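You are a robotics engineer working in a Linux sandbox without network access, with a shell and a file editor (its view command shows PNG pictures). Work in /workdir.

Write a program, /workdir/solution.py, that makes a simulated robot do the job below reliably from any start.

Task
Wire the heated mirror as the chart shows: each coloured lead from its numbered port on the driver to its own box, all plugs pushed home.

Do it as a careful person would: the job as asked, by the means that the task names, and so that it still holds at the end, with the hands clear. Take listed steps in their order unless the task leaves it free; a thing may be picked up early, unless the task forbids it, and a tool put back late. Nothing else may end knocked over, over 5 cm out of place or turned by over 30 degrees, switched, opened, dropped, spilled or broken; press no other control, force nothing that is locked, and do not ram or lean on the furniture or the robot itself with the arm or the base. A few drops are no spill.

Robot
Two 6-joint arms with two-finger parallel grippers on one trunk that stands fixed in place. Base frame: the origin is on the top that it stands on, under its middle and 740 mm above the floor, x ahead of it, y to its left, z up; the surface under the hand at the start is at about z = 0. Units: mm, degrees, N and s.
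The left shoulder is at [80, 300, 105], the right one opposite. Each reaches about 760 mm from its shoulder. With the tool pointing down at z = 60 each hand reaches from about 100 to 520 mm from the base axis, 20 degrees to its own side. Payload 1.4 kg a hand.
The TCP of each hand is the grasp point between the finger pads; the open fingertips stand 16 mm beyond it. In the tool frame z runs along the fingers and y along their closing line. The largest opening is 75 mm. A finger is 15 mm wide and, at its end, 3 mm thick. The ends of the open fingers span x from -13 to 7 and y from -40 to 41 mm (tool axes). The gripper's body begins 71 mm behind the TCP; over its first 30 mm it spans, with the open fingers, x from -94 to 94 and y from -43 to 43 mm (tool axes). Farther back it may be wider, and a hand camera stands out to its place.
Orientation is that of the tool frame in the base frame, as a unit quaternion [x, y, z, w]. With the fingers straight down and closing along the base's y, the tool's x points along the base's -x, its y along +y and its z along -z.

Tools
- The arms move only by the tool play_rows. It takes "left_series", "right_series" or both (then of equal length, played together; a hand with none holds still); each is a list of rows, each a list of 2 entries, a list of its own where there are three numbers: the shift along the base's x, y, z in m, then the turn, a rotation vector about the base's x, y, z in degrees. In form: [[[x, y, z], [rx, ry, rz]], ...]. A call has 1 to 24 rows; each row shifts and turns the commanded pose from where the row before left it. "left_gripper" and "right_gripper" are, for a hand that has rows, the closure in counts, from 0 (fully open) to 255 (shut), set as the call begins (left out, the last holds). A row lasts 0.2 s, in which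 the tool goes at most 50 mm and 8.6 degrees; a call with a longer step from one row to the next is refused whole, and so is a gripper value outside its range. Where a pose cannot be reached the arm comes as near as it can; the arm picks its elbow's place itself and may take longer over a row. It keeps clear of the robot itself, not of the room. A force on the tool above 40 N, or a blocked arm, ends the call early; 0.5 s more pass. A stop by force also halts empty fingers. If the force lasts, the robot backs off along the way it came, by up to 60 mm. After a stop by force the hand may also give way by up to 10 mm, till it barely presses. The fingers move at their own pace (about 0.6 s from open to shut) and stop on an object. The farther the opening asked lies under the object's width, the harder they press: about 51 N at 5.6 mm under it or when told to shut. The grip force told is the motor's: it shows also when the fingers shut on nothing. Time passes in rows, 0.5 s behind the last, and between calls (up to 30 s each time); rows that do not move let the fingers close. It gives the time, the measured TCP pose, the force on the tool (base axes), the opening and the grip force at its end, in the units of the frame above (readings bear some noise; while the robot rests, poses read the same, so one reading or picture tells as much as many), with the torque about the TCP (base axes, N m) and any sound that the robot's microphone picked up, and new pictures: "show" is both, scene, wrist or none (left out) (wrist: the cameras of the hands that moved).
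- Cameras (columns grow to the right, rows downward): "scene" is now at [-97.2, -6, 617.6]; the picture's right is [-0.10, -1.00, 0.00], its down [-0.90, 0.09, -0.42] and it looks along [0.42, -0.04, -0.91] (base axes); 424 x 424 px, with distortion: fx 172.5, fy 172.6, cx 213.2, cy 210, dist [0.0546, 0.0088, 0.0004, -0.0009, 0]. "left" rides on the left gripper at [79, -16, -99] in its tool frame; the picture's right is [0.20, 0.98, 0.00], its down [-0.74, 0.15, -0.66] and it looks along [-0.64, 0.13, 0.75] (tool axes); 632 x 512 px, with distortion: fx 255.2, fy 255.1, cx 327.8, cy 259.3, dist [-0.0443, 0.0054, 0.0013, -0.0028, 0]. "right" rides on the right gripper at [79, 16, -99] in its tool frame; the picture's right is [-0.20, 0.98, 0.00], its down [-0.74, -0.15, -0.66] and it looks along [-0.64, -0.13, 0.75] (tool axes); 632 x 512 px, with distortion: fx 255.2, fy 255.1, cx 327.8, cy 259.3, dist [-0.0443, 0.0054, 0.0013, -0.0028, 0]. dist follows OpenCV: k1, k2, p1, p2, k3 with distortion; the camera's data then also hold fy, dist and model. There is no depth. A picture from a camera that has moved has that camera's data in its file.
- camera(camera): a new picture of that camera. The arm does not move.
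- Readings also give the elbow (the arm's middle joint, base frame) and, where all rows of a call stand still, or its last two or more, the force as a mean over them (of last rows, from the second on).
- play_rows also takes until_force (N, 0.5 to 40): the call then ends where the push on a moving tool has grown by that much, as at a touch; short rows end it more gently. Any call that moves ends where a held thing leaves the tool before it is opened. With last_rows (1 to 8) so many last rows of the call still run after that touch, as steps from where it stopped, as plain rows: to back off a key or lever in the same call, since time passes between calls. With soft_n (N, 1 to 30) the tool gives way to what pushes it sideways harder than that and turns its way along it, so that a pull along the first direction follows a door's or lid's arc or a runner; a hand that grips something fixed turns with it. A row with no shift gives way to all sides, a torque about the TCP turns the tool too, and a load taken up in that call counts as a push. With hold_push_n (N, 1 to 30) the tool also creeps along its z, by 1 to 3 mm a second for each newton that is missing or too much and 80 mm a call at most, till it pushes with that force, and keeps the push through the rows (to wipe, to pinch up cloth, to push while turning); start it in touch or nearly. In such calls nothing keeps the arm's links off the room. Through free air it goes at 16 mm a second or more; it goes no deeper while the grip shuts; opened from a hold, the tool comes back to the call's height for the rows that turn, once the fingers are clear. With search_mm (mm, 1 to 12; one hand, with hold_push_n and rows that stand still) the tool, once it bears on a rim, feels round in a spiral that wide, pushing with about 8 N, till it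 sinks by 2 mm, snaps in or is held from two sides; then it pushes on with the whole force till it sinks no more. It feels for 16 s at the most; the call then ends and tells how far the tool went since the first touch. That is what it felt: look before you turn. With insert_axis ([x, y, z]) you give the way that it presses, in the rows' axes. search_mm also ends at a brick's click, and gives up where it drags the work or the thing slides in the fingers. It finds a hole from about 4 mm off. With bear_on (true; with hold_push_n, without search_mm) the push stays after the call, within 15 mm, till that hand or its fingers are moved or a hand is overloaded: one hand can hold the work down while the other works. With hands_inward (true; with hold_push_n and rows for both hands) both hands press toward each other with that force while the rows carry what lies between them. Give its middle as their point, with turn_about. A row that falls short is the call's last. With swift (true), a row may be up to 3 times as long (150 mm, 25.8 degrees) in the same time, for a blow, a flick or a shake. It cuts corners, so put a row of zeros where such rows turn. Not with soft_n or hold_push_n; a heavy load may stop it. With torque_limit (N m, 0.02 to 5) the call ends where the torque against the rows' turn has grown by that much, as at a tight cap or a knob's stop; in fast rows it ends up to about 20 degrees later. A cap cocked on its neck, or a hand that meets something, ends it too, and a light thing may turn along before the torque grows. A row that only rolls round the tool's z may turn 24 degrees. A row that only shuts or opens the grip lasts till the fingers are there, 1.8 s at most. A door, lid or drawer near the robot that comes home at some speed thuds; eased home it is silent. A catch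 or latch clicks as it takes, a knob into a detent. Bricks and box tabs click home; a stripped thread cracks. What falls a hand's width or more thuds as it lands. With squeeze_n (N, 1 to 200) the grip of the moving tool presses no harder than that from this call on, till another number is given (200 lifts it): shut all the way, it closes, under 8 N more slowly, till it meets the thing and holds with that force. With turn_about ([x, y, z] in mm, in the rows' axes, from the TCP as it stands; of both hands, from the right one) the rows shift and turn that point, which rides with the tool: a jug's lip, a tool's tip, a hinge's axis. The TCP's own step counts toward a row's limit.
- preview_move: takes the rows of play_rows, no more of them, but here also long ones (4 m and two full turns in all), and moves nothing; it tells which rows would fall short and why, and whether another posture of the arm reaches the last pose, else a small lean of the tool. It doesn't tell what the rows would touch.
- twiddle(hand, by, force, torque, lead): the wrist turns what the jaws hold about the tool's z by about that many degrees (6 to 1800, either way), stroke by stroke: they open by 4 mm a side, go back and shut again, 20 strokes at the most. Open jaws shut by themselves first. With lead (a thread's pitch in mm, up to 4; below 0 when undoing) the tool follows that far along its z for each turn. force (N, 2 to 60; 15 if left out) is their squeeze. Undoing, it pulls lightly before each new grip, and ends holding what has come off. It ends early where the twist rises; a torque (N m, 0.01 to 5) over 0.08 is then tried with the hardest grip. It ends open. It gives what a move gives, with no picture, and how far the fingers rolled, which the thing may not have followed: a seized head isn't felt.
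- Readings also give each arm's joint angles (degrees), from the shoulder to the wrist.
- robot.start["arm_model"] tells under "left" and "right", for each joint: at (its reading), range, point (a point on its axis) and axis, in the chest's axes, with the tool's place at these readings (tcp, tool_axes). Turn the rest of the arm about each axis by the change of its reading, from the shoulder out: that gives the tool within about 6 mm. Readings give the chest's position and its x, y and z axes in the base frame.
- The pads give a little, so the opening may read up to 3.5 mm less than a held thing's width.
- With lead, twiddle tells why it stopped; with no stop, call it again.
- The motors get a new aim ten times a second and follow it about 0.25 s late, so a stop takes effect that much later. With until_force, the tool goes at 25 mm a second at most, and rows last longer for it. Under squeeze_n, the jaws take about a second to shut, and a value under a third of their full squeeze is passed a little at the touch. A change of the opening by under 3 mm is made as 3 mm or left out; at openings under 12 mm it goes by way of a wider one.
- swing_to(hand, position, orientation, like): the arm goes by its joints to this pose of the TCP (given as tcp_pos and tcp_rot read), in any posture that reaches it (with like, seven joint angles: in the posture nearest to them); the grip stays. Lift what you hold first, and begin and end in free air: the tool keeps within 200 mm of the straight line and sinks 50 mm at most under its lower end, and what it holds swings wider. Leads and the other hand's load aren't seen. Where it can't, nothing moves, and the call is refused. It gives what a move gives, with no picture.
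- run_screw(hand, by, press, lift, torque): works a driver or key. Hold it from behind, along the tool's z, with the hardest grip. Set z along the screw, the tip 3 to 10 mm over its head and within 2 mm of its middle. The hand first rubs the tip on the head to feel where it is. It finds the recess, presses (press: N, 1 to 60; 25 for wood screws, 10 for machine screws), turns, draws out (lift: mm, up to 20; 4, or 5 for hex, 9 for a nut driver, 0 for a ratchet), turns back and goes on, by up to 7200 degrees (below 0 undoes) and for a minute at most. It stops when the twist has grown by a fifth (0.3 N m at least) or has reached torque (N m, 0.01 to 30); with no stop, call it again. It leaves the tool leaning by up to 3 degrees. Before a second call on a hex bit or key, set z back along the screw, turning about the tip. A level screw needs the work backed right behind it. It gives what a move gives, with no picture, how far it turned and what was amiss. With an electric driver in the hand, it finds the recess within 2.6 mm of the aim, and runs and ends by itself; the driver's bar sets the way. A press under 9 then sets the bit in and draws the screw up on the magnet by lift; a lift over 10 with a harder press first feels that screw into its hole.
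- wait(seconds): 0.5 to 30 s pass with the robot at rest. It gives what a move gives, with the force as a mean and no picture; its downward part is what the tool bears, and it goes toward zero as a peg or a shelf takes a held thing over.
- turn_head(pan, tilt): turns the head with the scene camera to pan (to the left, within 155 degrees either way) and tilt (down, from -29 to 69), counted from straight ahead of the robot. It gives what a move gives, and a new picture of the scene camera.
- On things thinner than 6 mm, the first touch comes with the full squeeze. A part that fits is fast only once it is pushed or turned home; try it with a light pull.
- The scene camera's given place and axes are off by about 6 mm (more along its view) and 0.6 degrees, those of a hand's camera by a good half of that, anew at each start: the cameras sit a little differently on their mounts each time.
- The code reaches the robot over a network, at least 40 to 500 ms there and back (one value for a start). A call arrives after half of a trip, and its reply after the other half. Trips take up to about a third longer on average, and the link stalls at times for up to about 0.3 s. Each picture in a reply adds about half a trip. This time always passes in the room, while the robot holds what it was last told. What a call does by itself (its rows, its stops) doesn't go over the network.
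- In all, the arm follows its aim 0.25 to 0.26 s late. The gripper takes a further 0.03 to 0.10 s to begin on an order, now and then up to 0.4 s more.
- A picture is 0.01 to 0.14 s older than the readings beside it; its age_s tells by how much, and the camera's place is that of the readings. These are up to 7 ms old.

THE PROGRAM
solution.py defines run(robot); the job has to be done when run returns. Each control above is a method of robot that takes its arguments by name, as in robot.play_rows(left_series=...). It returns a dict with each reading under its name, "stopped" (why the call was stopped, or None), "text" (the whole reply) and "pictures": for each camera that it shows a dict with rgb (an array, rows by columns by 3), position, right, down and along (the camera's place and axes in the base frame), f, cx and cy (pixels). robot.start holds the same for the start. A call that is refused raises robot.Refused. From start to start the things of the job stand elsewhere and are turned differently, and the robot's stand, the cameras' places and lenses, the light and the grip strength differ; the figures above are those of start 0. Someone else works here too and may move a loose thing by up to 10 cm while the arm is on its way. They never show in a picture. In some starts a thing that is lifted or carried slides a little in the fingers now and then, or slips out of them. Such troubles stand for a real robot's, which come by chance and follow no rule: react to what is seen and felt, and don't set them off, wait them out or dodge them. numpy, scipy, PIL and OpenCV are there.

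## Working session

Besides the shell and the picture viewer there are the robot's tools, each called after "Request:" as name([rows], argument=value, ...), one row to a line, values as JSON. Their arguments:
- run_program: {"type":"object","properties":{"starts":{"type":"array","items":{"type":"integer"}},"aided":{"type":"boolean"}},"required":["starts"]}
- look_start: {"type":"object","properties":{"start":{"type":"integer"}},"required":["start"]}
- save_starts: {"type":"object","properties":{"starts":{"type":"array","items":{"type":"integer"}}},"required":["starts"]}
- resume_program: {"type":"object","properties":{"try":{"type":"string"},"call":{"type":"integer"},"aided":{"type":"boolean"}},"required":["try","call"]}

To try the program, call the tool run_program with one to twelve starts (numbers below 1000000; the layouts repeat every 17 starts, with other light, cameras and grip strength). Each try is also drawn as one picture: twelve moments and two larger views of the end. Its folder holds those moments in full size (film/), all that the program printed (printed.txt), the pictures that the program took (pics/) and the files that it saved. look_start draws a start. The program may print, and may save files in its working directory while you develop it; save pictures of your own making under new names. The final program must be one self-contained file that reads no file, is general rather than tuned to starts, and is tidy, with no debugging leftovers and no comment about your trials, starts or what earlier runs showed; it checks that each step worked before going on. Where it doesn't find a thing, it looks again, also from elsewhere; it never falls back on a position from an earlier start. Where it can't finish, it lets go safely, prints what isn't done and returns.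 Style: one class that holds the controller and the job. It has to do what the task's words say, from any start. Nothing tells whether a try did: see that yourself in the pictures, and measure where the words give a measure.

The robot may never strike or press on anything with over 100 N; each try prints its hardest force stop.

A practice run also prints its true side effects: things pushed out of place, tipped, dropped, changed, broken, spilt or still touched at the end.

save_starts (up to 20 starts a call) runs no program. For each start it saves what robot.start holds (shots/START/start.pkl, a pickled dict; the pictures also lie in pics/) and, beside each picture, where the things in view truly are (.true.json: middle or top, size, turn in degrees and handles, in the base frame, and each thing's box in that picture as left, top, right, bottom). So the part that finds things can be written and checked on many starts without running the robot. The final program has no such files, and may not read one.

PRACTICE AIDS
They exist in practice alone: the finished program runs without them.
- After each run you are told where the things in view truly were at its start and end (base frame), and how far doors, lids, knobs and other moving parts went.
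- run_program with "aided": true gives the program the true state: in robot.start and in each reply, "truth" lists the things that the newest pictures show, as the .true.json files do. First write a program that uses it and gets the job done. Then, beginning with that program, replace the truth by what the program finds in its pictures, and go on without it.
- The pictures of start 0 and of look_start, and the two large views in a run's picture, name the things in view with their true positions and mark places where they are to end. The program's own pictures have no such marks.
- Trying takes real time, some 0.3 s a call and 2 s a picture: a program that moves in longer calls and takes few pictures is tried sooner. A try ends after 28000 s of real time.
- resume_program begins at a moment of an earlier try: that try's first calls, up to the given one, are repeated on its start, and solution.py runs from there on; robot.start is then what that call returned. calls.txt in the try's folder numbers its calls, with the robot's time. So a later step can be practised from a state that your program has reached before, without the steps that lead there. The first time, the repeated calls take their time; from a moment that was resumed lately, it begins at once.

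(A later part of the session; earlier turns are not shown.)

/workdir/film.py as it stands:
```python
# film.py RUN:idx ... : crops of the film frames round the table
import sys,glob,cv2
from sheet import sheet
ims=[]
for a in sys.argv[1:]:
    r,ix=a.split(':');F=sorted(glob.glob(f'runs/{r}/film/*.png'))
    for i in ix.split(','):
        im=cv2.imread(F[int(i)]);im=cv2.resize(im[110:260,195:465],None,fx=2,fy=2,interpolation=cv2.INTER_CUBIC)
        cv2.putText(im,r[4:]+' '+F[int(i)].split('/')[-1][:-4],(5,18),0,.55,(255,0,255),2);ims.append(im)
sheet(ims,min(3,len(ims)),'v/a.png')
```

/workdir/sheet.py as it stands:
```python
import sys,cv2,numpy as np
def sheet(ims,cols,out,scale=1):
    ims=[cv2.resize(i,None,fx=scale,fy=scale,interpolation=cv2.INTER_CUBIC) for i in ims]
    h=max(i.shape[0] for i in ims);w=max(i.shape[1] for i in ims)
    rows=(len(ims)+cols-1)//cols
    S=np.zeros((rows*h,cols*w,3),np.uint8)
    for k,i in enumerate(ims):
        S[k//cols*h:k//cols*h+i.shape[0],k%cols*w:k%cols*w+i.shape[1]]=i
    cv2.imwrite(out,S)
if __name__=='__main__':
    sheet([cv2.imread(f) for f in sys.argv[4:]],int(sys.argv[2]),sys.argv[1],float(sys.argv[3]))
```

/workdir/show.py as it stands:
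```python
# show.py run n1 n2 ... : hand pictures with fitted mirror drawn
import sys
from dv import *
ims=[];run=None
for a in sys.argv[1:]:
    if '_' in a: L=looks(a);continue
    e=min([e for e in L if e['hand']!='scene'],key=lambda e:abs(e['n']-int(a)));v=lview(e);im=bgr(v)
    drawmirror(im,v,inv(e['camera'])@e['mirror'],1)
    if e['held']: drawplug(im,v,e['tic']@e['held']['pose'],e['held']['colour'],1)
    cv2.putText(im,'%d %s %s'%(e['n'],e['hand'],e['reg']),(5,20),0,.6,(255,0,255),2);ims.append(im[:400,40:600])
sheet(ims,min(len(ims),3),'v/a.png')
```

Request:
run_program(starts=[23,27,18,19,25,26,28,31,32,21], aided=true)

```text
start 23: the program ran to its end; ended at 915 s after 649 calls; force stops 0; side effects: none; picture: runs/032_start23/film.png
truly, at the start (base frame, mm): yellow lead middle [338.0, -362.0, 11.0]; yellow plug middle [220.0, -329.0, 15.0], turned -96.0 degrees; yellow plug middle [216.0, -371.0, 15.0], turned -96.0 degrees; blue lead middle [324.0, 448.0, 11.0]; blue plug middle [201.0, 464.0, 15.0], turned -88.0 degrees; blue plug middle [202.0, 422.0, 15.0], turned -88.0 degrees; red lead middle [330.0, -445.0, 11.0]; red plug middle [211.0, -413.0, 15.0], turned -96.0 degrees; red plug middle [207.0, -454.0, 15.0], turned -96.0 degrees; green lead middle [328.0, 364.0, 11.0]; green plug middle [206.0, 380.0, 15.0], turned -88.0 degrees; green plug middle [208.0, 338.0, 15.0], turned -88.0 degrees; cable board middle [304.0, -401.0, 4.0], turned -96.0 degrees; lead board middle [296.0, 405.0, 4.0], turned -88.0 degrees; wiring chart middle [561.0, 399.0, 133.0], turned -88.0 degrees; folded blue t-shirt middle [568.0, -397.0, 31.0], turned 1.0 degrees
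truly, at the end (base frame, mm): yellow lead middle [210.0, 77.0, 22.0]; yellow plug middle [332.0, 135.0, 34.0], turned -99.0 degrees; yellow plug middle [315.0, 46.0, 34.0], turned -102.0 degrees; blue lead middle [165.0, 34.0, 31.0]; blue plug middle [139.0, -108.0, 34.0], turned -10.0 degrees; blue plug middle [310.0, 3.0, 34.0], turned 80.0 degrees; red lead middle [167.0, -20.0, 22.0]; red plug middle [301.0, -38.0, 34.0], turned 80.0 degrees; red plug middle [177.0, 122.0, 34.0], turned -125.0 degrees; green lead middle [172.0, -112.0, 38.0]; green plug middle [280.0, -170.0, 33.0], turned 80.0 degrees; green plug middle [294.0, -79.0, 34.0], turned 81.0 degrees; cable board middle [304.0, -401.0, 4.0], turned -96.0 degrees; lead board middle [296.0, 405.0, 4.0], turned -88.0 degrees
All plugs are home.

start 27: the program ran to its end; ended at 580 s after 354 calls; force stops 2, the hardest at 47 N; side effects: none; picture: runs/032_start27/film.png
truly, at the start (base frame, mm): yellow lead middle [315.0, -308.0, 11.0]; yellow plug middle [192.0, -306.0, 15.0], turned -81.0 degrees; yellow plug middle [198.0, -347.0, 15.0], turned -81.0 degrees; blue lead middle [318.0, 442.0, 11.0]; blue plug middle [194.0, 447.0, 15.0], turned -83.0 degrees; blue plug middle [199.0, 405.0, 15.0], turned -83.0 degrees; red lead middle [328.0, -391.0, 11.0]; green lead middle [329.0, 359.0, 11.0]; green plug middle [207.0, 364.0, 15.0], turned -83.0 degrees; green plug middle [212.0, 322.0, 15.0], turned -83.0 degrees; lead board middle [294.0, 396.0, 4.0], turned -83.0 degrees; cable board middle [291.0, -354.0, 4.0], turned -81.0 degrees; folded blue t-shirt middle [568.0, -397.0, 31.0], turned 1.0 degrees; folded green t-shirt middle [565.0, -399.0, 10.0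], turned -1.0 degrees; wiring chart middle [575.0, 400.0, 133.0], turned -91.0 degrees; heated mirror middle [233.0, -2.0, 27.0], turned -85.0 degrees
truly, at the end (base frame, mm): yellow lead middle [176.0, 100.0, 30.0]; yellow plug middle [291.0, 67.0, 34.0], turned 95.0 degrees; yellow plug middle [284.0, 158.0, 34.0], turned 0.0 degrees; blue lead middle [318.0, 442.0, 11.0]; blue plug middle [194.0, 447.0, 15.0], turned -83.0 degrees; blue plug middle [199.0, 405.0, 15.0], turned -83.0 degrees; red lead middle [328.0, -391.0, 11.0]; red plug middle [205.0, -389.0, 15.0], turned -81.0 degrees; red plug middle [211.0, -430.0, 15.0], turned -81.0 degrees; green lead middle [211.0, 79.0, 26.0]; green plug middle [165.0, 271.0, 9.0], turned 176.0 degrees; green plug middle [302.0, -59.0, 34.0], turned 95.0 degrees; lead board middle [294.0, 396.0, 4.0], turned -83.0 degrees; heated mirror middle [233.0, -2.0, 27.0], turned -85.0 degrees; cable board middle [291.0, -354.0, 4.0], turned -81.0 degrees; wiring chart middle [575.0, 400.0, 133.0], turned -91.0 degrees
Setback: the right hand was stopped: stopped in row 4 (right hand): the force on the tool passed its limit at 40 N (the readings are from after the stop); the commanded pose is now the measured one
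Setback: the right hand was stopped: stopped in row 4 (right hand): the force on the tool passed its limit at 47 N (the readings are from after the stop); the commanded pose is now the measured one
Setback: no hand can take the plug where it is
Setback: no hand can take the plug where it is
Setback: no hand can take the plug where it is
Setback: no hand can take the plug where it is
CRASH         ^^^^^^^^^^^^^^^^^^^^^^^^^^^^^^^^^^^^^^^
RuntimeError: too many setbacks

start 18: the program ran to its end; ended at 258 s after 109 calls; force stops 0; side effects: none; picture: runs/032_start18/film.png
truly, at the start (base frame, mm): yellow lead middle [365.0, -542.0, 11.0]; yellow plug middle [247.0, -509.0, 15.0], turned -96.0 degrees; yellow plug middle [243.0, -551.0, 15.0], turned -96.0 degrees; blue lead middle [392.0, 275.0, 11.0]; blue plug middle [278.0, 326.0, 15.0], turned -104.0 degrees; blue plug middle [268.0, 286.0, 15.0], turned -104.0 degrees; red lead middle [357.0, -625.0, 11.0]; red plug middle [238.0, -593.0, 15.0], turned -96.0 degrees; red plug middle [234.0, -634.0, 15.0], turned -96.0 degrees; green lead middle [371.0, 194.0, 11.0]; green plug middle [260.0, 244.0, 15.0], turned -104.0 degrees; green plug middle [249.0, 204.0, 15.0], turned -104.0 degrees; lead board middle [353.0, 242.0, 4.0], turned -104.0 degrees; heated mirror middle [294.0, -132.0, 27.0], turned -89.0 degrees; wiring chart middle [634.0, 183.0, 133.0], turned -90.0 degrees; small red t-shirt middle [612.0, -190.0, 22.0], its own corners (two of the hem, then the upper outer ends) [[561.0, -213.0, 3.0], [616.0, -184.0, 2.0], [644.0, -252.0, 1.0], [568.0, -75.0, 2.0]], the middle of its top edge [657.0, -155.0, 2.0], 22% lying open
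truly, at the end (base frame, mm): yellow lead middle [365.0, -542.0, 11.0]; yellow plug middle [247.0, -509.0, 15.0], turned -96.0 degrees; yellow plug middle [243.0, -551.0, 15.0], turned -96.0 degrees; blue lead middle [392.0, 275.0, 11.0]; blue plug middle [278.0, 326.0, 15.0], turned -104.0 degrees; blue plug middle [268.0, 286.0, 15.0], turned -104.0 degrees; red lead middle [357.0, -625.0, 11.0]; red plug middle [238.0, -593.0, 15.0], turned -96.0 degrees; red plug middle [234.0, -634.0, 15.0], turned -96.0 degrees; green lead middle [371.0, 194.0, 11.0]; green plug middle [260.0, 244.0, 15.0], turned -104.0 degrees; green plug middle [249.0, 204.0, 15.0], turned -104.0 degrees; cable board middle [331.0, -581.0, 4.0], turned -96.0 degrees; lead board middle [353.0, 242.0, 4.0], turned -104.0 degrees
Given up: the mirror was not found
Not done: no plug is home in 1, 2, 3, 4, LAMP A, LAMP B, HEATER, SENSOR.

start 19: the program ran to its end; ended at 1040 s after 689 calls; force stops 0; side effects: none; picture: runs/032_start19/film.png
truly, at the start (base frame, mm): yellow lead middle [371.0, -308.0, 11.0]; yellow plug middle [250.0, -287.0, 15.0], turned -90.0 degrees; yellow plug middle [250.0, -329.0, 15.0], turned -90.0 degrees; blue lead middle [379.0, 544.0, 11.0]; blue plug middle [263.0, 590.0, 15.0], turned -102.0 degrees; blue plug middle [254.0, 549.0, 15.0], turned -102.0 degrees; red lead middle [371.0, -392.0, 11.0]; red plug middle [251.0, -371.0, 15.0], turned -90.0 degrees; red plug middle [251.0, -413.0, 15.0], turned -90.0 degrees; green lead middle [361.0, 462.0, 11.0]; green plug middle [248.0, 507.0, 15.0], turned -102.0 degrees; cable board middle [341.0, -350.0, 4.0], turned -90.0 degrees; folded blue t-shirt middle [618.0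, -347.0, 31.0], turned 1.0 degrees; lead board middle [341.0, 509.0, 4.0], turned -102.0 degrees; folded green t-shirt middle [615.0, -349.0, 10.0], turned -1.0 degrees; wiring chart middle [620.0, 441.0, 133.0], turned -88.0 degrees
truly, at the end (base frame, mm): yellow lead middle [248.0, 125.0, 37.0]; yellow plug middle [362.0, 78.0, 34.0], turned 87.0 degrees; yellow plug middle [369.0, 169.0, 34.0], turned 87.0 degrees; blue lead middle [217.0, 51.0, 34.0]; blue plug middle [202.0, -94.0, 34.0], turned -3.0 degrees; blue plug middle [360.0, 35.0, 34.0], turned 87.0 degrees; red lead middle [212.0, -5.0, 21.0]; red plug middle [356.0, -6.0, 34.0], turned 86.0 degrees; red plug middle [216.0, 139.0, 34.0], turned 176.0 degrees; green lead middle [235.0, -86.0, 39.0]; green plug middle [348.0, -140.0, 33.0], turned 86.0 degrees; green plug middle [354.0, -49.0, 34.0], turned 87.0 degrees; lead board middle [341.0, 509.0, 4.0], turned -102.0 degrees; cable board middle [341.0, -350.0, 4.0], turned -90.0 degrees
All plugs are home.

start 25: the program ran to its end; ended at 1188 s after 640 calls; force stops 3, the hardest at 49 N; side effects: none; picture: runs/032_start25/film.png
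truly, at the start (base frame, mm): yellow lead middle [371.0, -586.0, 11.0]; yellow plug middle [259.0, -536.0, 15.0], turned -104.0 degrees; yellow plug middle [249.0, -577.0, 15.0], turned -104.0 degrees; blue lead middle [402.0, 255.0, 11.0]; blue plug middle [277.0, 260.0, 15.0], turned -82.0 degrees; blue plug middle [283.0, 218.0, 15.0], turned -82.0 degrees; red lead middle [351.0, -667.0, 11.0]; red plug middle [239.0, -618.0, 15.0], turned -104.0 degrees; red plug middle [229.0, -659.0, 15.0], turned -104.0 degrees; green lead middle [413.0, 172.0, 11.0]; green plug middle [291.0, 177.0, 15.0], turned -82.0 degrees; green plug middle [296.0, 135.0, 15.0], turned -82.0 degrees; lead board middle [378.0, 210.0, 4.0], turned -82.0 degrees; heated mirror middle [321.0, -173.0, 27.0], turned -86.0 degrees; wiring chart middle [630.0, 195.0, 133.0], turned -90.0 degrees; small red t-shirt middle [612.0, -190.0, 22.0], its own corners (two of the hem, then the upper outer ends) [[561.0, -213.0, 3.0], [616.0, -184.0, 2.0], [644.0, -252.0, 1.0], [568.0, -75.0, 2.0]], the middle of its top edge [657.0, -155.0, 2.0], 22% lying open
truly, at the end (base frame, mm): yellow lead middle [260.0, -73.0, 32.0]; yellow plug middle [380.0, -106.0, 34.0], turned 94.0 degrees; yellow plug middle [374.0, -14.0, 34.0], turned 94.0 degrees; blue lead middle [240.0, -154.0, 24.0]; blue plug middle [245.0, -297.0, 34.0], turned 5.0 degrees; blue plug middle [385.0, -147.0, 34.0], turned 94.0 degrees; red lead middle [248.0, -199.0, 37.0]; red plug middle [386.0, -189.0, 34.0], turned 95.0 degrees; red plug middle [227.0, -65.0, 34.0], turned 4.0 degrees; green lead middle [275.0, -286.0, 37.0]; green plug middle [398.0, -323.0, 34.0], turned 94.0 degrees; green plug middle [389.0, -231.0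, 34.0], turned 95.0 degrees; cable board middle [332.0, -619.0, 4.0], turned -104.0 degrees; lead board middle [378.0, 210.0, 4.0], turned -82.0 degrees
Setback: the right hand was stopped: stopped in row 3 (right hand): the force on the tool passed its limit at 40 N (the readings are from after the stop); the commanded pose is now the measured one
Setback: the right hand was stopped: stopped in row 2 (right hand): the force on the tool passed its limit at 41 N (the readings are from after the stop); the commanded pose is now the measured one
Setback: the right hand was stopped: stopped in row 5 (right hand): the force on the tool passed its limit at 49 N (the readings are from after the stop); the commanded pose is now the measured one
All plugs are home.

start 26: the program ran to its end; ended at 1055 s after 651 calls; force stops 1, the hardest at 47 N; side effects: none; picture: runs/032_start26/film.png
truly, at the start (base frame, mm): yellow lead middle [372.0, -124.0, 11.0]; yellow plug middle [249.0, -123.0, 15.0], turned -80.0 degrees; yellow plug middle [256.0, -165.0, 15.0], turned -80.0 degrees; blue lead middle [346.0, 632.0, 11.0]; blue plug middle [226.0, 597.0, 15.0], turned -64.0 degrees; blue plug middle [244.0, 559.0, 15.0], turned -64.0 degrees; red lead middle [386.0, -206.0, 11.0]; red plug middle [263.0, -206.0, 15.0], turned -80.0 degrees; red plug middle [270.0, -247.0, 15.0], turned -80.0 degrees; green lead middle [383.0, 556.0, 11.0]; green plug middle [265.0, 522.0, 15.0], turned -64.0 degrees; green plug middle [283.0, 485.0, 15.0], turned -64.0 degrees; heated mirror middle [303.0, 167.0, 27.0], turned -87.0 degrees; cable board middle [349.0, -170.0, 4.0], turned -80.0 degrees; folded blue t-shirt middle [618.0, -247.0, 31.0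], turned 1.0 degrees; folded green t-shirt middle [615.0, -249.0, 10.0], turned -1.0 degrees
truly, at the end (base frame, mm): yellow lead middle [245.0, 279.0, 36.0]; yellow plug middle [364.0, 233.0, 34.0], turned 93.0 degrees; yellow plug middle [361.0, 325.0, 34.0], turned 92.0 degrees; blue lead middle [228.0, 186.0, 35.0]; blue plug middle [223.0, 46.0, 34.0], turned -177.0 degrees; blue plug middle [368.0, 191.0, 34.0], turned 92.0 degrees; red lead middle [227.0, 138.0, 22.0]; red plug middle [368.0, 149.0, 34.0], turned 93.0 degrees; red plug middle [213.0, 278.0, 34.0], turned -178.0 degrees; green lead middle [254.0, 69.0, 20.0]; green plug middle [376.0, 16.0, 33.0], turned 90.0 degrees; green plug middle [370.0, 107.0, 34.0], turned 93.0 degrees; lead board middle [338.0, 581.0, 4.0], turned -64.0 degrees; heated mirror middle [303.0, 167.0, 27.0], turned -87.0 degrees
Setback: the left hand was stopped: stopped in row 2 (left hand): the force on the tool passed its limit at 47 N (the readings are from after the stop); the commanded pose is now the measured one
All plugs are home.

start 28: the program ran to its end; ended at 1166 s after 695 calls; force stops 0; side effects: none; picture: runs/032_start28/film.png
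truly, at the start (base frame, mm): yellow lead middle [357.0, -476.0, 11.0]; yellow plug middle [235.0, -461.0, 15.0], turned -87.0 degrees; yellow plug middle [238.0, -503.0, 15.0], turned -87.0 degrees; blue lead middle [404.0, 265.0, 11.0]; blue plug middle [281.0, 288.0, 15.0], turned -91.0 degrees; blue plug middle [281.0, 246.0, 15.0], turned -91.0 degrees; red lead middle [361.0, -560.0, 11.0]; red plug middle [240.0, -545.0, 15.0], turned -87.0 degrees; red plug middle [242.0, -587.0, 15.0], turned -87.0 degrees; green lead middle [403.0, 181.0, 11.0]; green plug middle [283.0, 204.0, 15.0], turned -91.0 degrees; green plug middle [282.0, 162.0, 15.0], turned -91.0 degrees; lead board middle [374.0, 224.0, 4.0], turned -91.0 degrees; heated mirror middle [319.0, -152.0, 27.0], turned -86.0 degrees; wiring chart middle [630.0, 195.0, 133.0], turned -90.0 degrees; small red t-shirt middle [612.0, -190.0, 22.0], its own corners (two of the hem, then the upper outer ends) [[561.0, -213.0, 3.0], [616.0, -184.0, 2.0], [644.0, -252.0, 1.0], [568.0, -75.0, 2.0]], the middle of its top edge [657.0, -155.0, 2.0], 22% lying open
truly, at the end (base frame, mm): yellow lead middle [259.0, -51.0, 36.0]; yellow plug middle [378.0, -84.0, 34.0], turned 94.0 degrees; yellow plug middle [374.0, 8.0, 33.0], turned 94.0 degrees; blue lead middle [246.0, -135.0, 29.0]; blue plug middle [242.0, -274.0, 34.0], turned 4.0 degrees; blue plug middle [383.0, -126.0, 34.0], turned 94.0 degrees; red lead middle [244.0, -186.0, 20.0]; red plug middle [384.0, -168.0, 34.0], turned 93.0 degrees; red plug middle [226.0, -42.0, 34.0], turned -177.0 degrees; green lead middle [277.0, -277.0, 37.0]; green plug middle [394.0, -302.0, 34.0], turned 94.0 degrees; green plug middle [387.0, -210.0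, 34.0], turned 94.0 degrees; cable board middle [330.0, -520.0, 4.0], turned -87.0 degrees; lead board middle [374.0, 223.0, 4.0], turned -91.0 degrees
All plugs are home.

start 31: the program ran to its end; ended at 1303 s after 621 calls; force stops 1, the hardest at 47 N; side effects: none; picture: runs/032_start31/film.png
truly, at the start (base frame, mm): yellow lead middle [355.0, -545.0, 11.0]; yellow plug middle [235.0, -571.0, 15.0], turned -68.0 degrees; yellow plug middle [251.0, -609.0, 15.0], turned -68.0 degrees; blue lead middle [399.0, 247.0, 11.0]; blue plug middle [276.0, 266.0, 15.0], turned -89.0 degrees; blue plug middle [277.0, 224.0, 15.0], turned -89.0 degrees; red lead middle [386.0, -623.0, 11.0]; red plug middle [266.0, -648.0, 15.0], turned -68.0 degrees; red plug middle [282.0, -687.0, 15.0], turned -68.0 degrees; green lead middle [401.0, 163.0, 11.0]; green plug middle [280.0, 182.0, 15.0], turned -89.0 degrees; green plug middle [281.0, 140.0, 15.0], turned -89.0 degrees; lead board middle [370.0, 205.0, 4.0], turned -89.0 degrees; heated mirror middle [317.0, -199.0, 27.0], turned -87.0 degrees; small red t-shirt middle [612.0, -190.0, 22.0], its own corners (two of the hem, then the upper outer ends) [[561.0, -213.0, 3.0], [616.0, -184.0, 2.0], [644.0, -252.0, 1.0], [568.0, -75.0, 2.0]], the middle of its top edge [657.0, -155.0, 2.0], 22% lying open; wiring chart middle [631.0, 155.0, 133.0], turned -89.0 degrees
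truly, at the end (base frame, mm): yellow lead middle [264.0, -91.0, 22.0]; yellow plug middle [377.0, -132.0, 34.0], turned 93.0 degrees; yellow plug middle [373.0, -41.0, 33.0], turned 94.0 degrees; blue lead middle [245.0, -173.0, 27.0]; blue plug middle [239.0, -322.0, 34.0], turned 4.0 degrees; blue plug middle [382.0, -174.0, 34.0], turned 93.0 degrees; red lead middle [244.0, -220.0, 38.0]; red plug middle [382.0, -216.0, 34.0], turned 94.0 degrees; red plug middle [226.0, -89.0, 34.0], turned 3.0 degrees; green lead middle [271.0, -314.0, 38.0]; green plug middle [391.0, -350.0, 34.0], turned 94.0 degrees; green plug middle [385.0, -258.0, 34.0], turned 94.0 degrees; cable board middle [343.0, -595.0, 4.0], turned -68.0 degrees; heated mirror middle [317.0, -199.0, 27.0], turned -87.0 degrees; lead board middle [370.0, 205.0, 4.0], turned -89.0 degrees
Setback: the right hand was stopped: stopped in row 4 (right hand): the force on the tool passed its limit at 47 N (the readings are from after the stop); the commanded pose is now the measured one
All plugs are home.

start 32: the program ran to its end; ended at 742 s after 431 calls; force stops 4, the hardest at 48 N; side effects: none; picture: runs/032_start32/film.png
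truly, at the start (base frame, mm): yellow lead middle [325.0, -349.0, 11.0]; yellow plug middle [221.0, -285.0, 15.0], turned -112.0 degrees; yellow plug middle [205.0, -324.0, 15.0], turned -112.0 degrees; blue lead middle [326.0, 508.0, 11.0]; blue plug middle [218.0, 570.0, 15.0], turned -110.0 degrees; blue plug middle [204.0, 531.0, 15.0], turned -110.0 degrees; red lead middle [294.0, -427.0, 11.0]; green lead middle [298.0, 429.0, 11.0]; green plug middle [191.0, 490.0, 15.0], turned -110.0 degrees; cable board middle [282.0, -377.0, 4.0], turned -112.0 degrees; wiring chart middle [561.0, 408.0, 133.0], turned -90.0 degrees; folded blue t-shirt middle [568.0, -347.0, 31.0], turned 1.0 degrees; folded green t-shirt middle [565.0, -349.0, 10.0], turned -1.0 degrees; lead board middle [284.0, 479.0, 4.0], turned -110.0 degrees; heated mirror middle [281.0, 29.0, 27.0], turned -89.0 degrees; small red t-shirt middle [562.0, 60.0, 22.0], its own corners (two of the hem, then the upper outer ends) [[511.0, 37.0, 3.0], [566.0, 66.0, 2.0], [594.0, -2.0, 1.0], [518.0, 175.0, 2.0]], the middle of its top edge [607.0, 95.0, 2.0], 22% lying open
truly, at the end (base frame, mm): yellow lead middle [235.0, 211.0, 22.0]; yellow plug middle [349.0, 190.0, 34.0], turned 92.0 degrees; yellow plug middle [348.0, 282.0, 34.0], turned 91.0 degrees; blue lead middle [238.0, 171.0, 24.0]; blue plug middle [205.0, 6.0, 34.0], turned 2.0 degrees; blue plug middle [352.0, 148.0, 34.0], turned 92.0 degrees; red lead middle [294.0, -427.0, 11.0]; red plug middle [190.0, -363.0, 15.0], turned -112.0 degrees; red plug middle [174.0, -402.0, 15.0], turned -112.0 degrees; green lead middle [288.0, 419.0, 11.0]; green plug middle [178.0, 470.0, 15.0], turned -110.0 degrees; green plug middle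 [173.0, 453.0, 15.0], turned -115.0 degrees; lead board middle [283.0, 481.0, 4.0], turned -110.0 degrees; cable board middle [282.0, -377.0, 4.0], turned -112.0 degrees; wiring chart middle [561.0, 408.0, 133.0], turned -90.0 degrees; heated mirror middle [287.0, 126.0, 27.0], turned -88.0 degrees
Setback: the right hand did not arrive
Setback: the left hand was stopped: stopped in row 1 (left hand): the force on the tool passed its limit at 40 N (the readings are from after the stop); the commanded pose is now the measured one
Setback: the left hand was stopped: stopped in row 1 (left hand): the force on the tool passed its limit at 48 N (the readings are from after the stop); the commanded pose is now the measured one
Setback: the left hand was stopped: stopped in row 2 (left hand): the force on the tool passed its limit at 40 N (the readings are from after the stop); the commanded pose is now the measured one
Setback: the left hand was stopped: stopped in row 1 (left hand): the force on the tool passed its limit at 46 N (the readings are from after the stop); the commanded pose is now the measured one
Setback: the left hand did not arrive
CRASH         ^^^^^^^^^^^^^^^^^^^^^^^^^^^^^^^^^^^^^^^
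RuntimeError: too many setbacks

start 21: the program ran to its end; ended at 985 s after 616 calls; force stops 0; side effects: none; picture: runs/032_start21/film.png
truly, at the start (base frame, mm): yellow lead middle [378.0, -224.0, 11.0]; yellow plug middle [259.0, -196.0, 15.0], turned -93.0 degrees; yellow plug middle [256.0, -238.0, 15.0], turned -93.0 degrees; blue lead middle [391.0, 544.0, 11.0]; blue plug middle [267.0, 548.0, 15.0], turned -82.0 degrees; blue plug middle [273.0, 506.0, 15.0], turned -82.0 degrees; red lead middle [374.0, -307.0, 11.0]; red plug middle [254.0, -280.0, 15.0], turned -93.0 degrees; red plug middle [252.0, -322.0, 15.0], turned -93.0 degrees; green lead middle [403.0, 461.0, 11.0]; green plug middle [281.0, 465.0, 15.0], turned -82.0 degrees; green plug middle [287.0, 423.0, 15.0], turned -82.0 degrees; cable board middle [346.0, -264.0, 4.0], turned -93.0 degrees; lead board middle [368.0, 498.0, 4.0], turned -82.0 degrees; folded blue t-shirt middle [618.0, -297.0, 31.0], turned 1.0 degrees; folded green t-shirt middle [615.0, -299.0, 10.0], turned -1.0 degrees
truly, at the end (base frame, mm): yellow lead middle [267.0, 291.0, 39.0]; yellow plug middle [383.0, 242.0, 34.0], turned 91.0 degrees; yellow plug middle [382.0, 334.0, 34.0], turned 91.0 degrees; blue lead middle [241.0, 203.0, 23.0]; blue plug middle [239.0, 57.0, 34.0], turned 2.0 degrees; blue plug middle [386.0, 200.0, 34.0], turned 91.0 degrees; red lead middle [245.0, 148.0, 23.0]; red plug middle [385.0, 158.0, 34.0], turned 91.0 degrees; red plug middle [233.0, 291.0, 34.0], turned -179.0 degrees; green lead middle [270.0, 79.0, 22.0]; green plug middle [390.0, 24.0, 33.0], turned 91.0 degrees; green plug middle [386.0, 116.0, 34.0], turned 91.0 degrees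; lead board middle [368.0, 498.0, 4.0], turned -82.0 degrees; cable board middle [346.0, -264.0, 4.0], turned -93.0 degrees
All plugs are home.
```

```bash
cd /workdir; for s in 23 19 25 26 28 31 21; do echo -n "$s snaps $(grep -c 'HEARD.*snap' runs/032_start$s/trace.txt); "; done; echo; grep -B5 "STOP" runs/032_start27/trace.txt | cut -c1-150; head -30 runs/032_start18/trace.txt | cut -c1-140
```

```text
23 snaps 8; 19 snaps 8; 25 snaps 8; 26 snaps 8; 28 snaps 8; 31 snaps 8; 21 snaps 8; 
123  148     look r - NOREG corr [-0.  0. -0. -0.  0.  0.] F [4.0, 0.7, 2.5] gap 28.1
123  148    plug [ 189.3 -310.7   16.9   -0.     8.   -85.9] [(185, -312, 15, 2.0, 90)]
123  148  plan yellow LAMP A from [ -78.4 -304.2  -92.1] [inf inf inf inf inf inf inf inf inf inf inf inf 7.3 6.4] 13 [-95.  15. 120.]
125  152     look r - NOREG corr [ 0.  0.  0.  0.  0. -0.] F [0.7, -0.5, 3.8] gap 28.1
125  152    plug [ 189.2 -311.8   12.8    0.    -3.1  -86.6] [(185, -312, 15, 2.0, 90)]
126  154 STOP stopped in row 4 (right hand): the force on the tool passed its limit at 40 N (the readings are from after the stop); the commanded pose
--
136  182    plug [ 189.1 -311.1   16.7    0.     5.5  -86.1] [(185, -312, 15, 2.0, 90)]
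136  182  plan yellow LAMP A from [ -78.6 -304.6  -92.2] [inf inf inf inf inf inf inf 6.4 inf inf inf inf inf 7. ] 7 [ 10. 150. -12.]
138  186     look r - NOREG corr [ 0.  0.  0. -0.  0.  0.] F [-1.1, 0.4, 2.1] gap 28.1
138  186    plug [ 189.2 -311.9   15.5    0.    -4.6  -86.9] [(185, -312, 15, 2.0, 90)]
140  188     look r - NOREG corr [-0.  0.  0.  0.  0.  0.] F [-1.4, -0.9, 24.1] gap 28.1
141  189 STOP stopped in row 4 (right hand): the force on the tool passed its limit at 47 N (the readings are from after the stop); the commanded pose
  9   20     look l 432 0.90  corr [-6.2 -5.1  5.3  1.3 -1.2  0.7] F [-2.2, 2.3, -0.3] gap 75.0
 22   51     look l 438 0.90  corr [ 0.3 -0.2 -0.3  0.2  0.1 -0. ] F [-6.3, 12.7, -5.9] gap 75.0
 35   81     look l 431 0.90  corr [ 0.1  0.1  0.7 -0.   0.1  0. ] F [3.4, -4.7, 2.2] gap 75.0
 48  112     look l 432 0.90  corr [-0.1 -0.3 -0.4 -0.  -0.1  0. ] F [-3.8, 5.5, -2.7] gap 75.0
 61  143     look l 436 0.90  corr [-0.   0.3  0.2 -0.   0.1 -0. ] F [0.5, -0.4, -0.4] gap 75.0
 74  174     look l 436 0.90  corr [ 0.  -0.  -0.4 -0.1 -0.1  0. ] F [-2.6, 3.8, -1.3] gap 75.0
 87  205     look l 436 0.90  corr [-0.  -0.1  0.2  0.   0.   0. ] F [-2.1, 3.0, -1.5] gap 75.0
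100  237     look l 434 0.90  corr [-0.1  0.2  0.3  0.1 -0.1 -0.1] F [4.8, -7.9, 4.1] gap 75.0
108  254 SETBACK None
109  258 END 0 real 284 s cpu 24
```

```bash
cd /workdir && for s in 25 26 31; do echo == $s; grep -B3 "STOP" runs/032_start$s/trace.txt | cut -c1-140; done; echo == 32; grep -E "INSERT|SEATED|FAILED|SETBACK|ADVANCE" runs/032_start32/trace.txt | cut -c1-130
```

```text
== 25
247  453  plan yellow LAMP A from [-103.7 -294.3 -103.2] [inf inf inf inf inf inf inf 5.1 inf 4.2 inf 6.8 5.3 4.4] 9 [-95. -15. 108.]
249  457     look r - NOREG corr [ 0.  0.  0.  0.  0. -0.] F [-2.8, 0.3, -0.1] gap 27.9
249  457    plug [ 243.8 -467.8    6.1    0.    -0.9  -97.1] [(242, -475, 7, -27.0, 90)]
250  459 STOP stopped in row 3 (right hand): the force on the tool passed its limit at 40 N (the readings are from after the stop); the comm
--
258  481    plug [ 243.8 -467.7    6.3    0.    -0.5  -97.6] [(242, -475, 7, -27.0, 90)]
260  483     look r - NOREG corr [ 0.  0.  0. -0.  0. -0.] F [-3.2, 2.8, 18.5] gap 28.2
262  485     look r - NOREG corr [-0. -0. -0. -0.  0.  0.] F [-1.9, 2.2, 29.0] gap 28.2
263  487 STOP stopped in row 2 (right hand): the force on the tool passed its limit at 41 N (the readings are from after the stop); the comm
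--
269  505  plan yellow LAMP A from [-103.8 -294.3 -103.7] [inf inf inf inf inf inf inf 5.1 inf 4.9 inf 6.8 5.3 5.1] 9 [-95. -15. 108.]
271  510     look r - NOREG corr [ 0.  0.  0. -0.  0. -0.] F [-1.2, 1.1, 11.5] gap 27.9
271  510    plug [ 243.4 -468.2    6.7    0.    -4.9  -98.7] [(242, -475, 7, -28.0, 90)]
272  512 STOP stopped in row 5 (right hand): the force on the tool passed its limit at 49 N (the readings are from after the stop); the comm
== 26
 88  150    plug [230.3 475.9  14.   -0.   -1.8  88.6] [(243, 473, 15, 178.0, 90)]
 90  152     look l - NOREG corr [ 0.  0.  0. -0.  0.  0.] F [-3.7, 1.7, 18.1] gap 28.1
 92  153     look l - NOREG corr [-0.  0.  0. -0.  0.  0.] F [-10.5, 1.1, 31.1] gap 28.1
 93  154 STOP stopped in row 2 (left hand): the force on the tool passed its limit at 47 N (the readings are from after the stop); the comma
== 31
121  272  plan yellow LAMP A from [ -91.5 -296.3  -98.7] [inf inf inf inf inf inf inf 4.5 inf inf inf 6.4 5.3 4.9] 7 END lean 30
123  277     look r - NOREG corr [ 0.  0.  0. -0.  0.  0.] F [-2.5, 3.5, -0.3] gap 27.9
123  277    plug [ 247.7 -495.8    8.1    0.    -1.1  -95.5] [(245, -500, 8, -5.0, 83)]
124  280 STOP stopped in row 4 (right hand): the force on the tool passed its limit at 47 N (the readings are from after the stop); the comm
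== 32
 13   33 ADVANCE blue 2
 69  136 ADVANCE blue 2
 78  156 INSERT blue left 0 2 lean 0 mirror [285.6  28.5   1.4] [(281, 29, 27, -89.0, 0)]
 98  185 SEATED 2 [285.6  28.9   1.5]
101  192 ADVANCE blue SENSOR
136  244 ADVANCE blue SENSOR
147  273 INSERT blue right 8 SENSOR lean 20 mirror [285.6  29.3   1.4] [(281, 29, 27, -89.0, 0)]
186  331 SEATED SENSOR [286.2  29.7   1.5]
189  339 SETBACK the right hand did not arrive
191  346 ADVANCE yellow 1
218  384 ADVANCE yellow 1
237  424 INSERT yellow right 7 1 lean 20 mirror [290.8 127.1   2.2] [(287, 126, 27, -88.0, 0)]
257  451 SEATED 1 [291.1 127.8   2. ]
260  457 ADVANCE yellow LAMP A
284  502 ADVANCE yellow LAMP A
303  539 ADVANCE yellow LAMP A
314  558 INSERT yellow left 0 LAMP A lean 0 mirror [290.5 126.8   2.3] [(287, 126, 27, -88.0, 0)]
345  604 SEATED LAMP A [291.6 126.7   2.1]
349  614 ADVANCE green 4
369  640 SETBACK the left hand was stopped: stopped in row 1 (left hand): the force on the tool passed its limit at 40 N (the read
370  645 ADVANCE green 4
385  665 SETBACK the left hand was stopped: stopped in row 1 (left hand): the force on the tool passed its limit at 48 N (the read
386  670 ADVANCE green 4
399  689 SETBACK the left hand was stopped: stopped in row 2 (left hand): the force on the tool passed its limit at 40 N (the read
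400  694 ADVANCE green 4
413  713 SETBACK the left hand was stopped: stopped in row 1 (left hand): the force on the tool passed its limit at 46 N (the read
414  717 ADVANCE green 4
431  741 SETBACK the left hand did not arrive
```

```bash
cd /workdir && awk '$1>=172 && $1<=204' runs/032_start32/trace.txt | cut -c1-170; sed -n 185,192p runs/032_start32/calls.txt; ls runs/032_start32/film; python3 show.py 032_start32 185 196
```

```text
172  309     look r 143 0.83  corr [-0.2  1.1 -0.2 -0.1 -0.1 -0.2] F [-0.5, 3.3, -0.5] gap 11.9
172  309    at [-5.   2.6 -1.2 20.6  4.8  1.4] true [-1.7 -1.   2. ] 88 held none  
174  312     look r 131 0.81  corr [ 1.6 -1.3  0.1 -0.1  0.1  0.2] F [1.8, -7.1, -4.3] gap 11.9
174  312    at [-3.9  3.6 -3.5 19.6  0.6  0.5] true [-1.7  0.   0. ] 93 held [-0.9  2.3 -4.9  3.5] INSECURE [-3.1 -2.1  0.5] 
175  314    STUCK
178  316     look r 167 0.85  corr [-1.3  0.4 -0.3  0.2 -0.2 -0.1] F [-1.0, -6.0, -1.7] gap 27.9
180  318     look r 156 0.85  corr [ 0.1 -0.5  0.3 -0.   0.1  0.1] F [0.3, -7.9, -1.5] gap 27.9
181  320   took right 8 gap 12.1 calls 5 REGRIP [-3.8  0.  -4.1]
183  325    push 16   
184  325     look r 135 0.82  corr [ 0.3  0.2 -0.1  0.  -0.   0.1] F [-0.2, -1.1, 0.3] gap 12.1
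184  325    at [-2.9  0.2  0.1 20.3  0.1  0.2] true [-1.7 -1.   1. ] 89 held none  
186  331 HEARD snap
186  331    push 22 snap  
186  331 SEATED SENSOR [286.2  29.7   1.5]
189  339 SETBACK the right hand did not arrive
191  346 ADVANCE yellow 1
198  346  endings 1 [0.5 inf inf inf 1.  0.9 inf 0.8 inf 1.7 inf 1.6 inf 2.1] [ 0  0  0  0  0  0  0 10  0 20  0 30  0 30] calls 7
200  353     look r 9 0.17 NOREG corr [ 0.  0. -0. -0.  0.  0.] F [1.0, -0.5, 0.5] gap 28.1
200  353   seek yellow calls 2 [ -71.3 -311.5   11.5   -1.9  158.4] [(221, -285, 15, -112.0, 90)]
200  353  plan yellow 1 from [ -71.3 -311.5  158.4] [inf inf inf inf inf inf inf inf 2.  2.2 2.8 inf inf 3.1] 8 [-35. -45. 120.]
202  358     look r - NOREG corr [ 0. -0.  0.  0.  0.  0.] F [1.4, -1.3, 1.7] gap 28.1
202  358    plug [ 221.3 -282.7   14.9    0.   -10.1  158. ] [(221, -285, 15, -112.0, 90)]
202  358  plan yellow 1 from [ -72.8 -310.6  156.6] [inf inf inf inf inf inf inf inf 2.7 2.2 2.3 inf inf 3.2] 9 [-20. -60. 108.]
204  362     look r - NOREG corr [ 0.  0.  0. -0.  0.  0.] F [4.0, 1.7, 0.7] gap 28.1
204  362    plug [ 221.  -282.9   13.3    0.     0.1  158.3] [(221, -285, 15, -112.0, 90)]
185 326.1 s preview_move
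186 331.3 s play_rows
187 333.0 s play_rows
188 337.8 s play_rows
189 339.1 s play_rows
190 344.6 s play_rows
191 345.8 s play_rows
192 347.8 s preview_move
00_0s.png
01_26s.png
02_58s.png
03_87s.png
04_120s.png
05_173s.png
06_225s.png
07_325s.png
08_399s.png
09_549s.png
10_645s.png
11_742s.png
```

```bash
cd /workdir && awk '$1>=349 && $1<=372' runs/032_start32/trace.txt | cut -c1-170; ls runs/032_start18/pics | head -12
```

```text
349  614 ADVANCE green 4
356  618  endings 4 [0.8 inf inf inf 1.4 1.1 inf 0.8 inf 5.5 inf 1.3 1.5 5.4] [-10   0   0   0 -20   0   0   0   0  42   0   0  30  30] calls 7
358  623     look l 12 0.65 NOREG corr [ 0.  0.  0.  0.  0. -0.] F [0.6, 1.2, 0.9] gap 28.1
358  623   seek green calls 2 [-97.1 340.8  16.5   2.3 141.5] [(185, 462, 15, -125.0, 90)]
358  623  plan green 4 from [-97.1 340.8 141.5] [3.8 2.  2.2 2.3 4.9 4.6 3.1 inf inf inf inf inf inf inf] 1 [  -5.  -60. -108.]
360  630     look l - NOREG corr [-0.  0.  0.  0.  0. -0.] F [0.4, 0.3, 0.9] gap 28.1
360  630    plug [182.7 462.5  15.9   0.   -2.6 145.8] [(185, 462, 15, -125.0, 90)]
360  630  plan green 4 from [-96.2 339.6 143.7] [3.8 2.7 2.2 2.3 5.  4.6 3.1 inf inf inf inf inf inf inf] 2 [ -20.  -75. -108.]
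362  634     look l - NOREG corr [ 0.  0.  0.  0.  0. -0.] F [-3.3, -2.2, -0.6] gap 28.1
362  634    plug [182.1 462.7  16.5   0.   -8.7 146.4] [(185, 462, 15, -125.0, 90)]
364  636     look l - NOREG corr [-0. -0.  0. -0.  0.  0.] F [-2.1, -3.1, 13.7] gap 28.1
366  637     look l - NOREG corr [-0. -0. -0. -0.  0.  0.] F [2.4, -6.5, 21.1] gap 28.2
368  639     look l - NOREG corr [-0. -0. -0. -0.  0.  0.] F [3.5, -8.2, 29.3] gap 28.2
369  640 STOP stopped in row 1 (left hand): the force on the tool passed its limit at 40 N (the readings are from after the stop); the commanded pose is now the measured 
369  640 SETBACK the left hand was stopped: stopped in row 1 (left hand): the force on the tool passed its limit at 40 N (the readings are from after the stop); the comma
370  645 ADVANCE green 4
372  647     look l 9 0.75 NOREG corr [0. 0. 0. 0. 0. 0.] F [0.1, 0.9, 1.1] gap 28.1
372  647   seek green calls 2 [-106.6  330.    17.4    6.2  144.9] [(176, 451, 15, -116.0, 90)]
372  647  plan green 4 from [-106.6  330.   144.9] [3.8 2.7 2.2 2.3 4.9 4.6 3.1 inf inf inf inf inf inf inf] 2 [ -20.  -75. -108.]
000_left.json
000_left.png
000_right.json
000_right.png
000_scene.json
000_scene.png
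004_scene.json
004_scene.png
005_scene.json
005_scene.png
006_scene.json
006_scene.png
```

```bash
cd /workdir && python3 show.py 032_start32 184 200 364 && cp v/a.png v/b.png && python3 film.py 032_start32:6,7,8,9,10,11; ls runs/032_start18/pics | grep png | head -12
```

```text
000_left.png
000_right.png
000_scene.png
004_scene.png
005_scene.png
006_scene.png
010_left.png
011_left.png
017_right.png
019_right.png
021_right.png
022_scene.png
```

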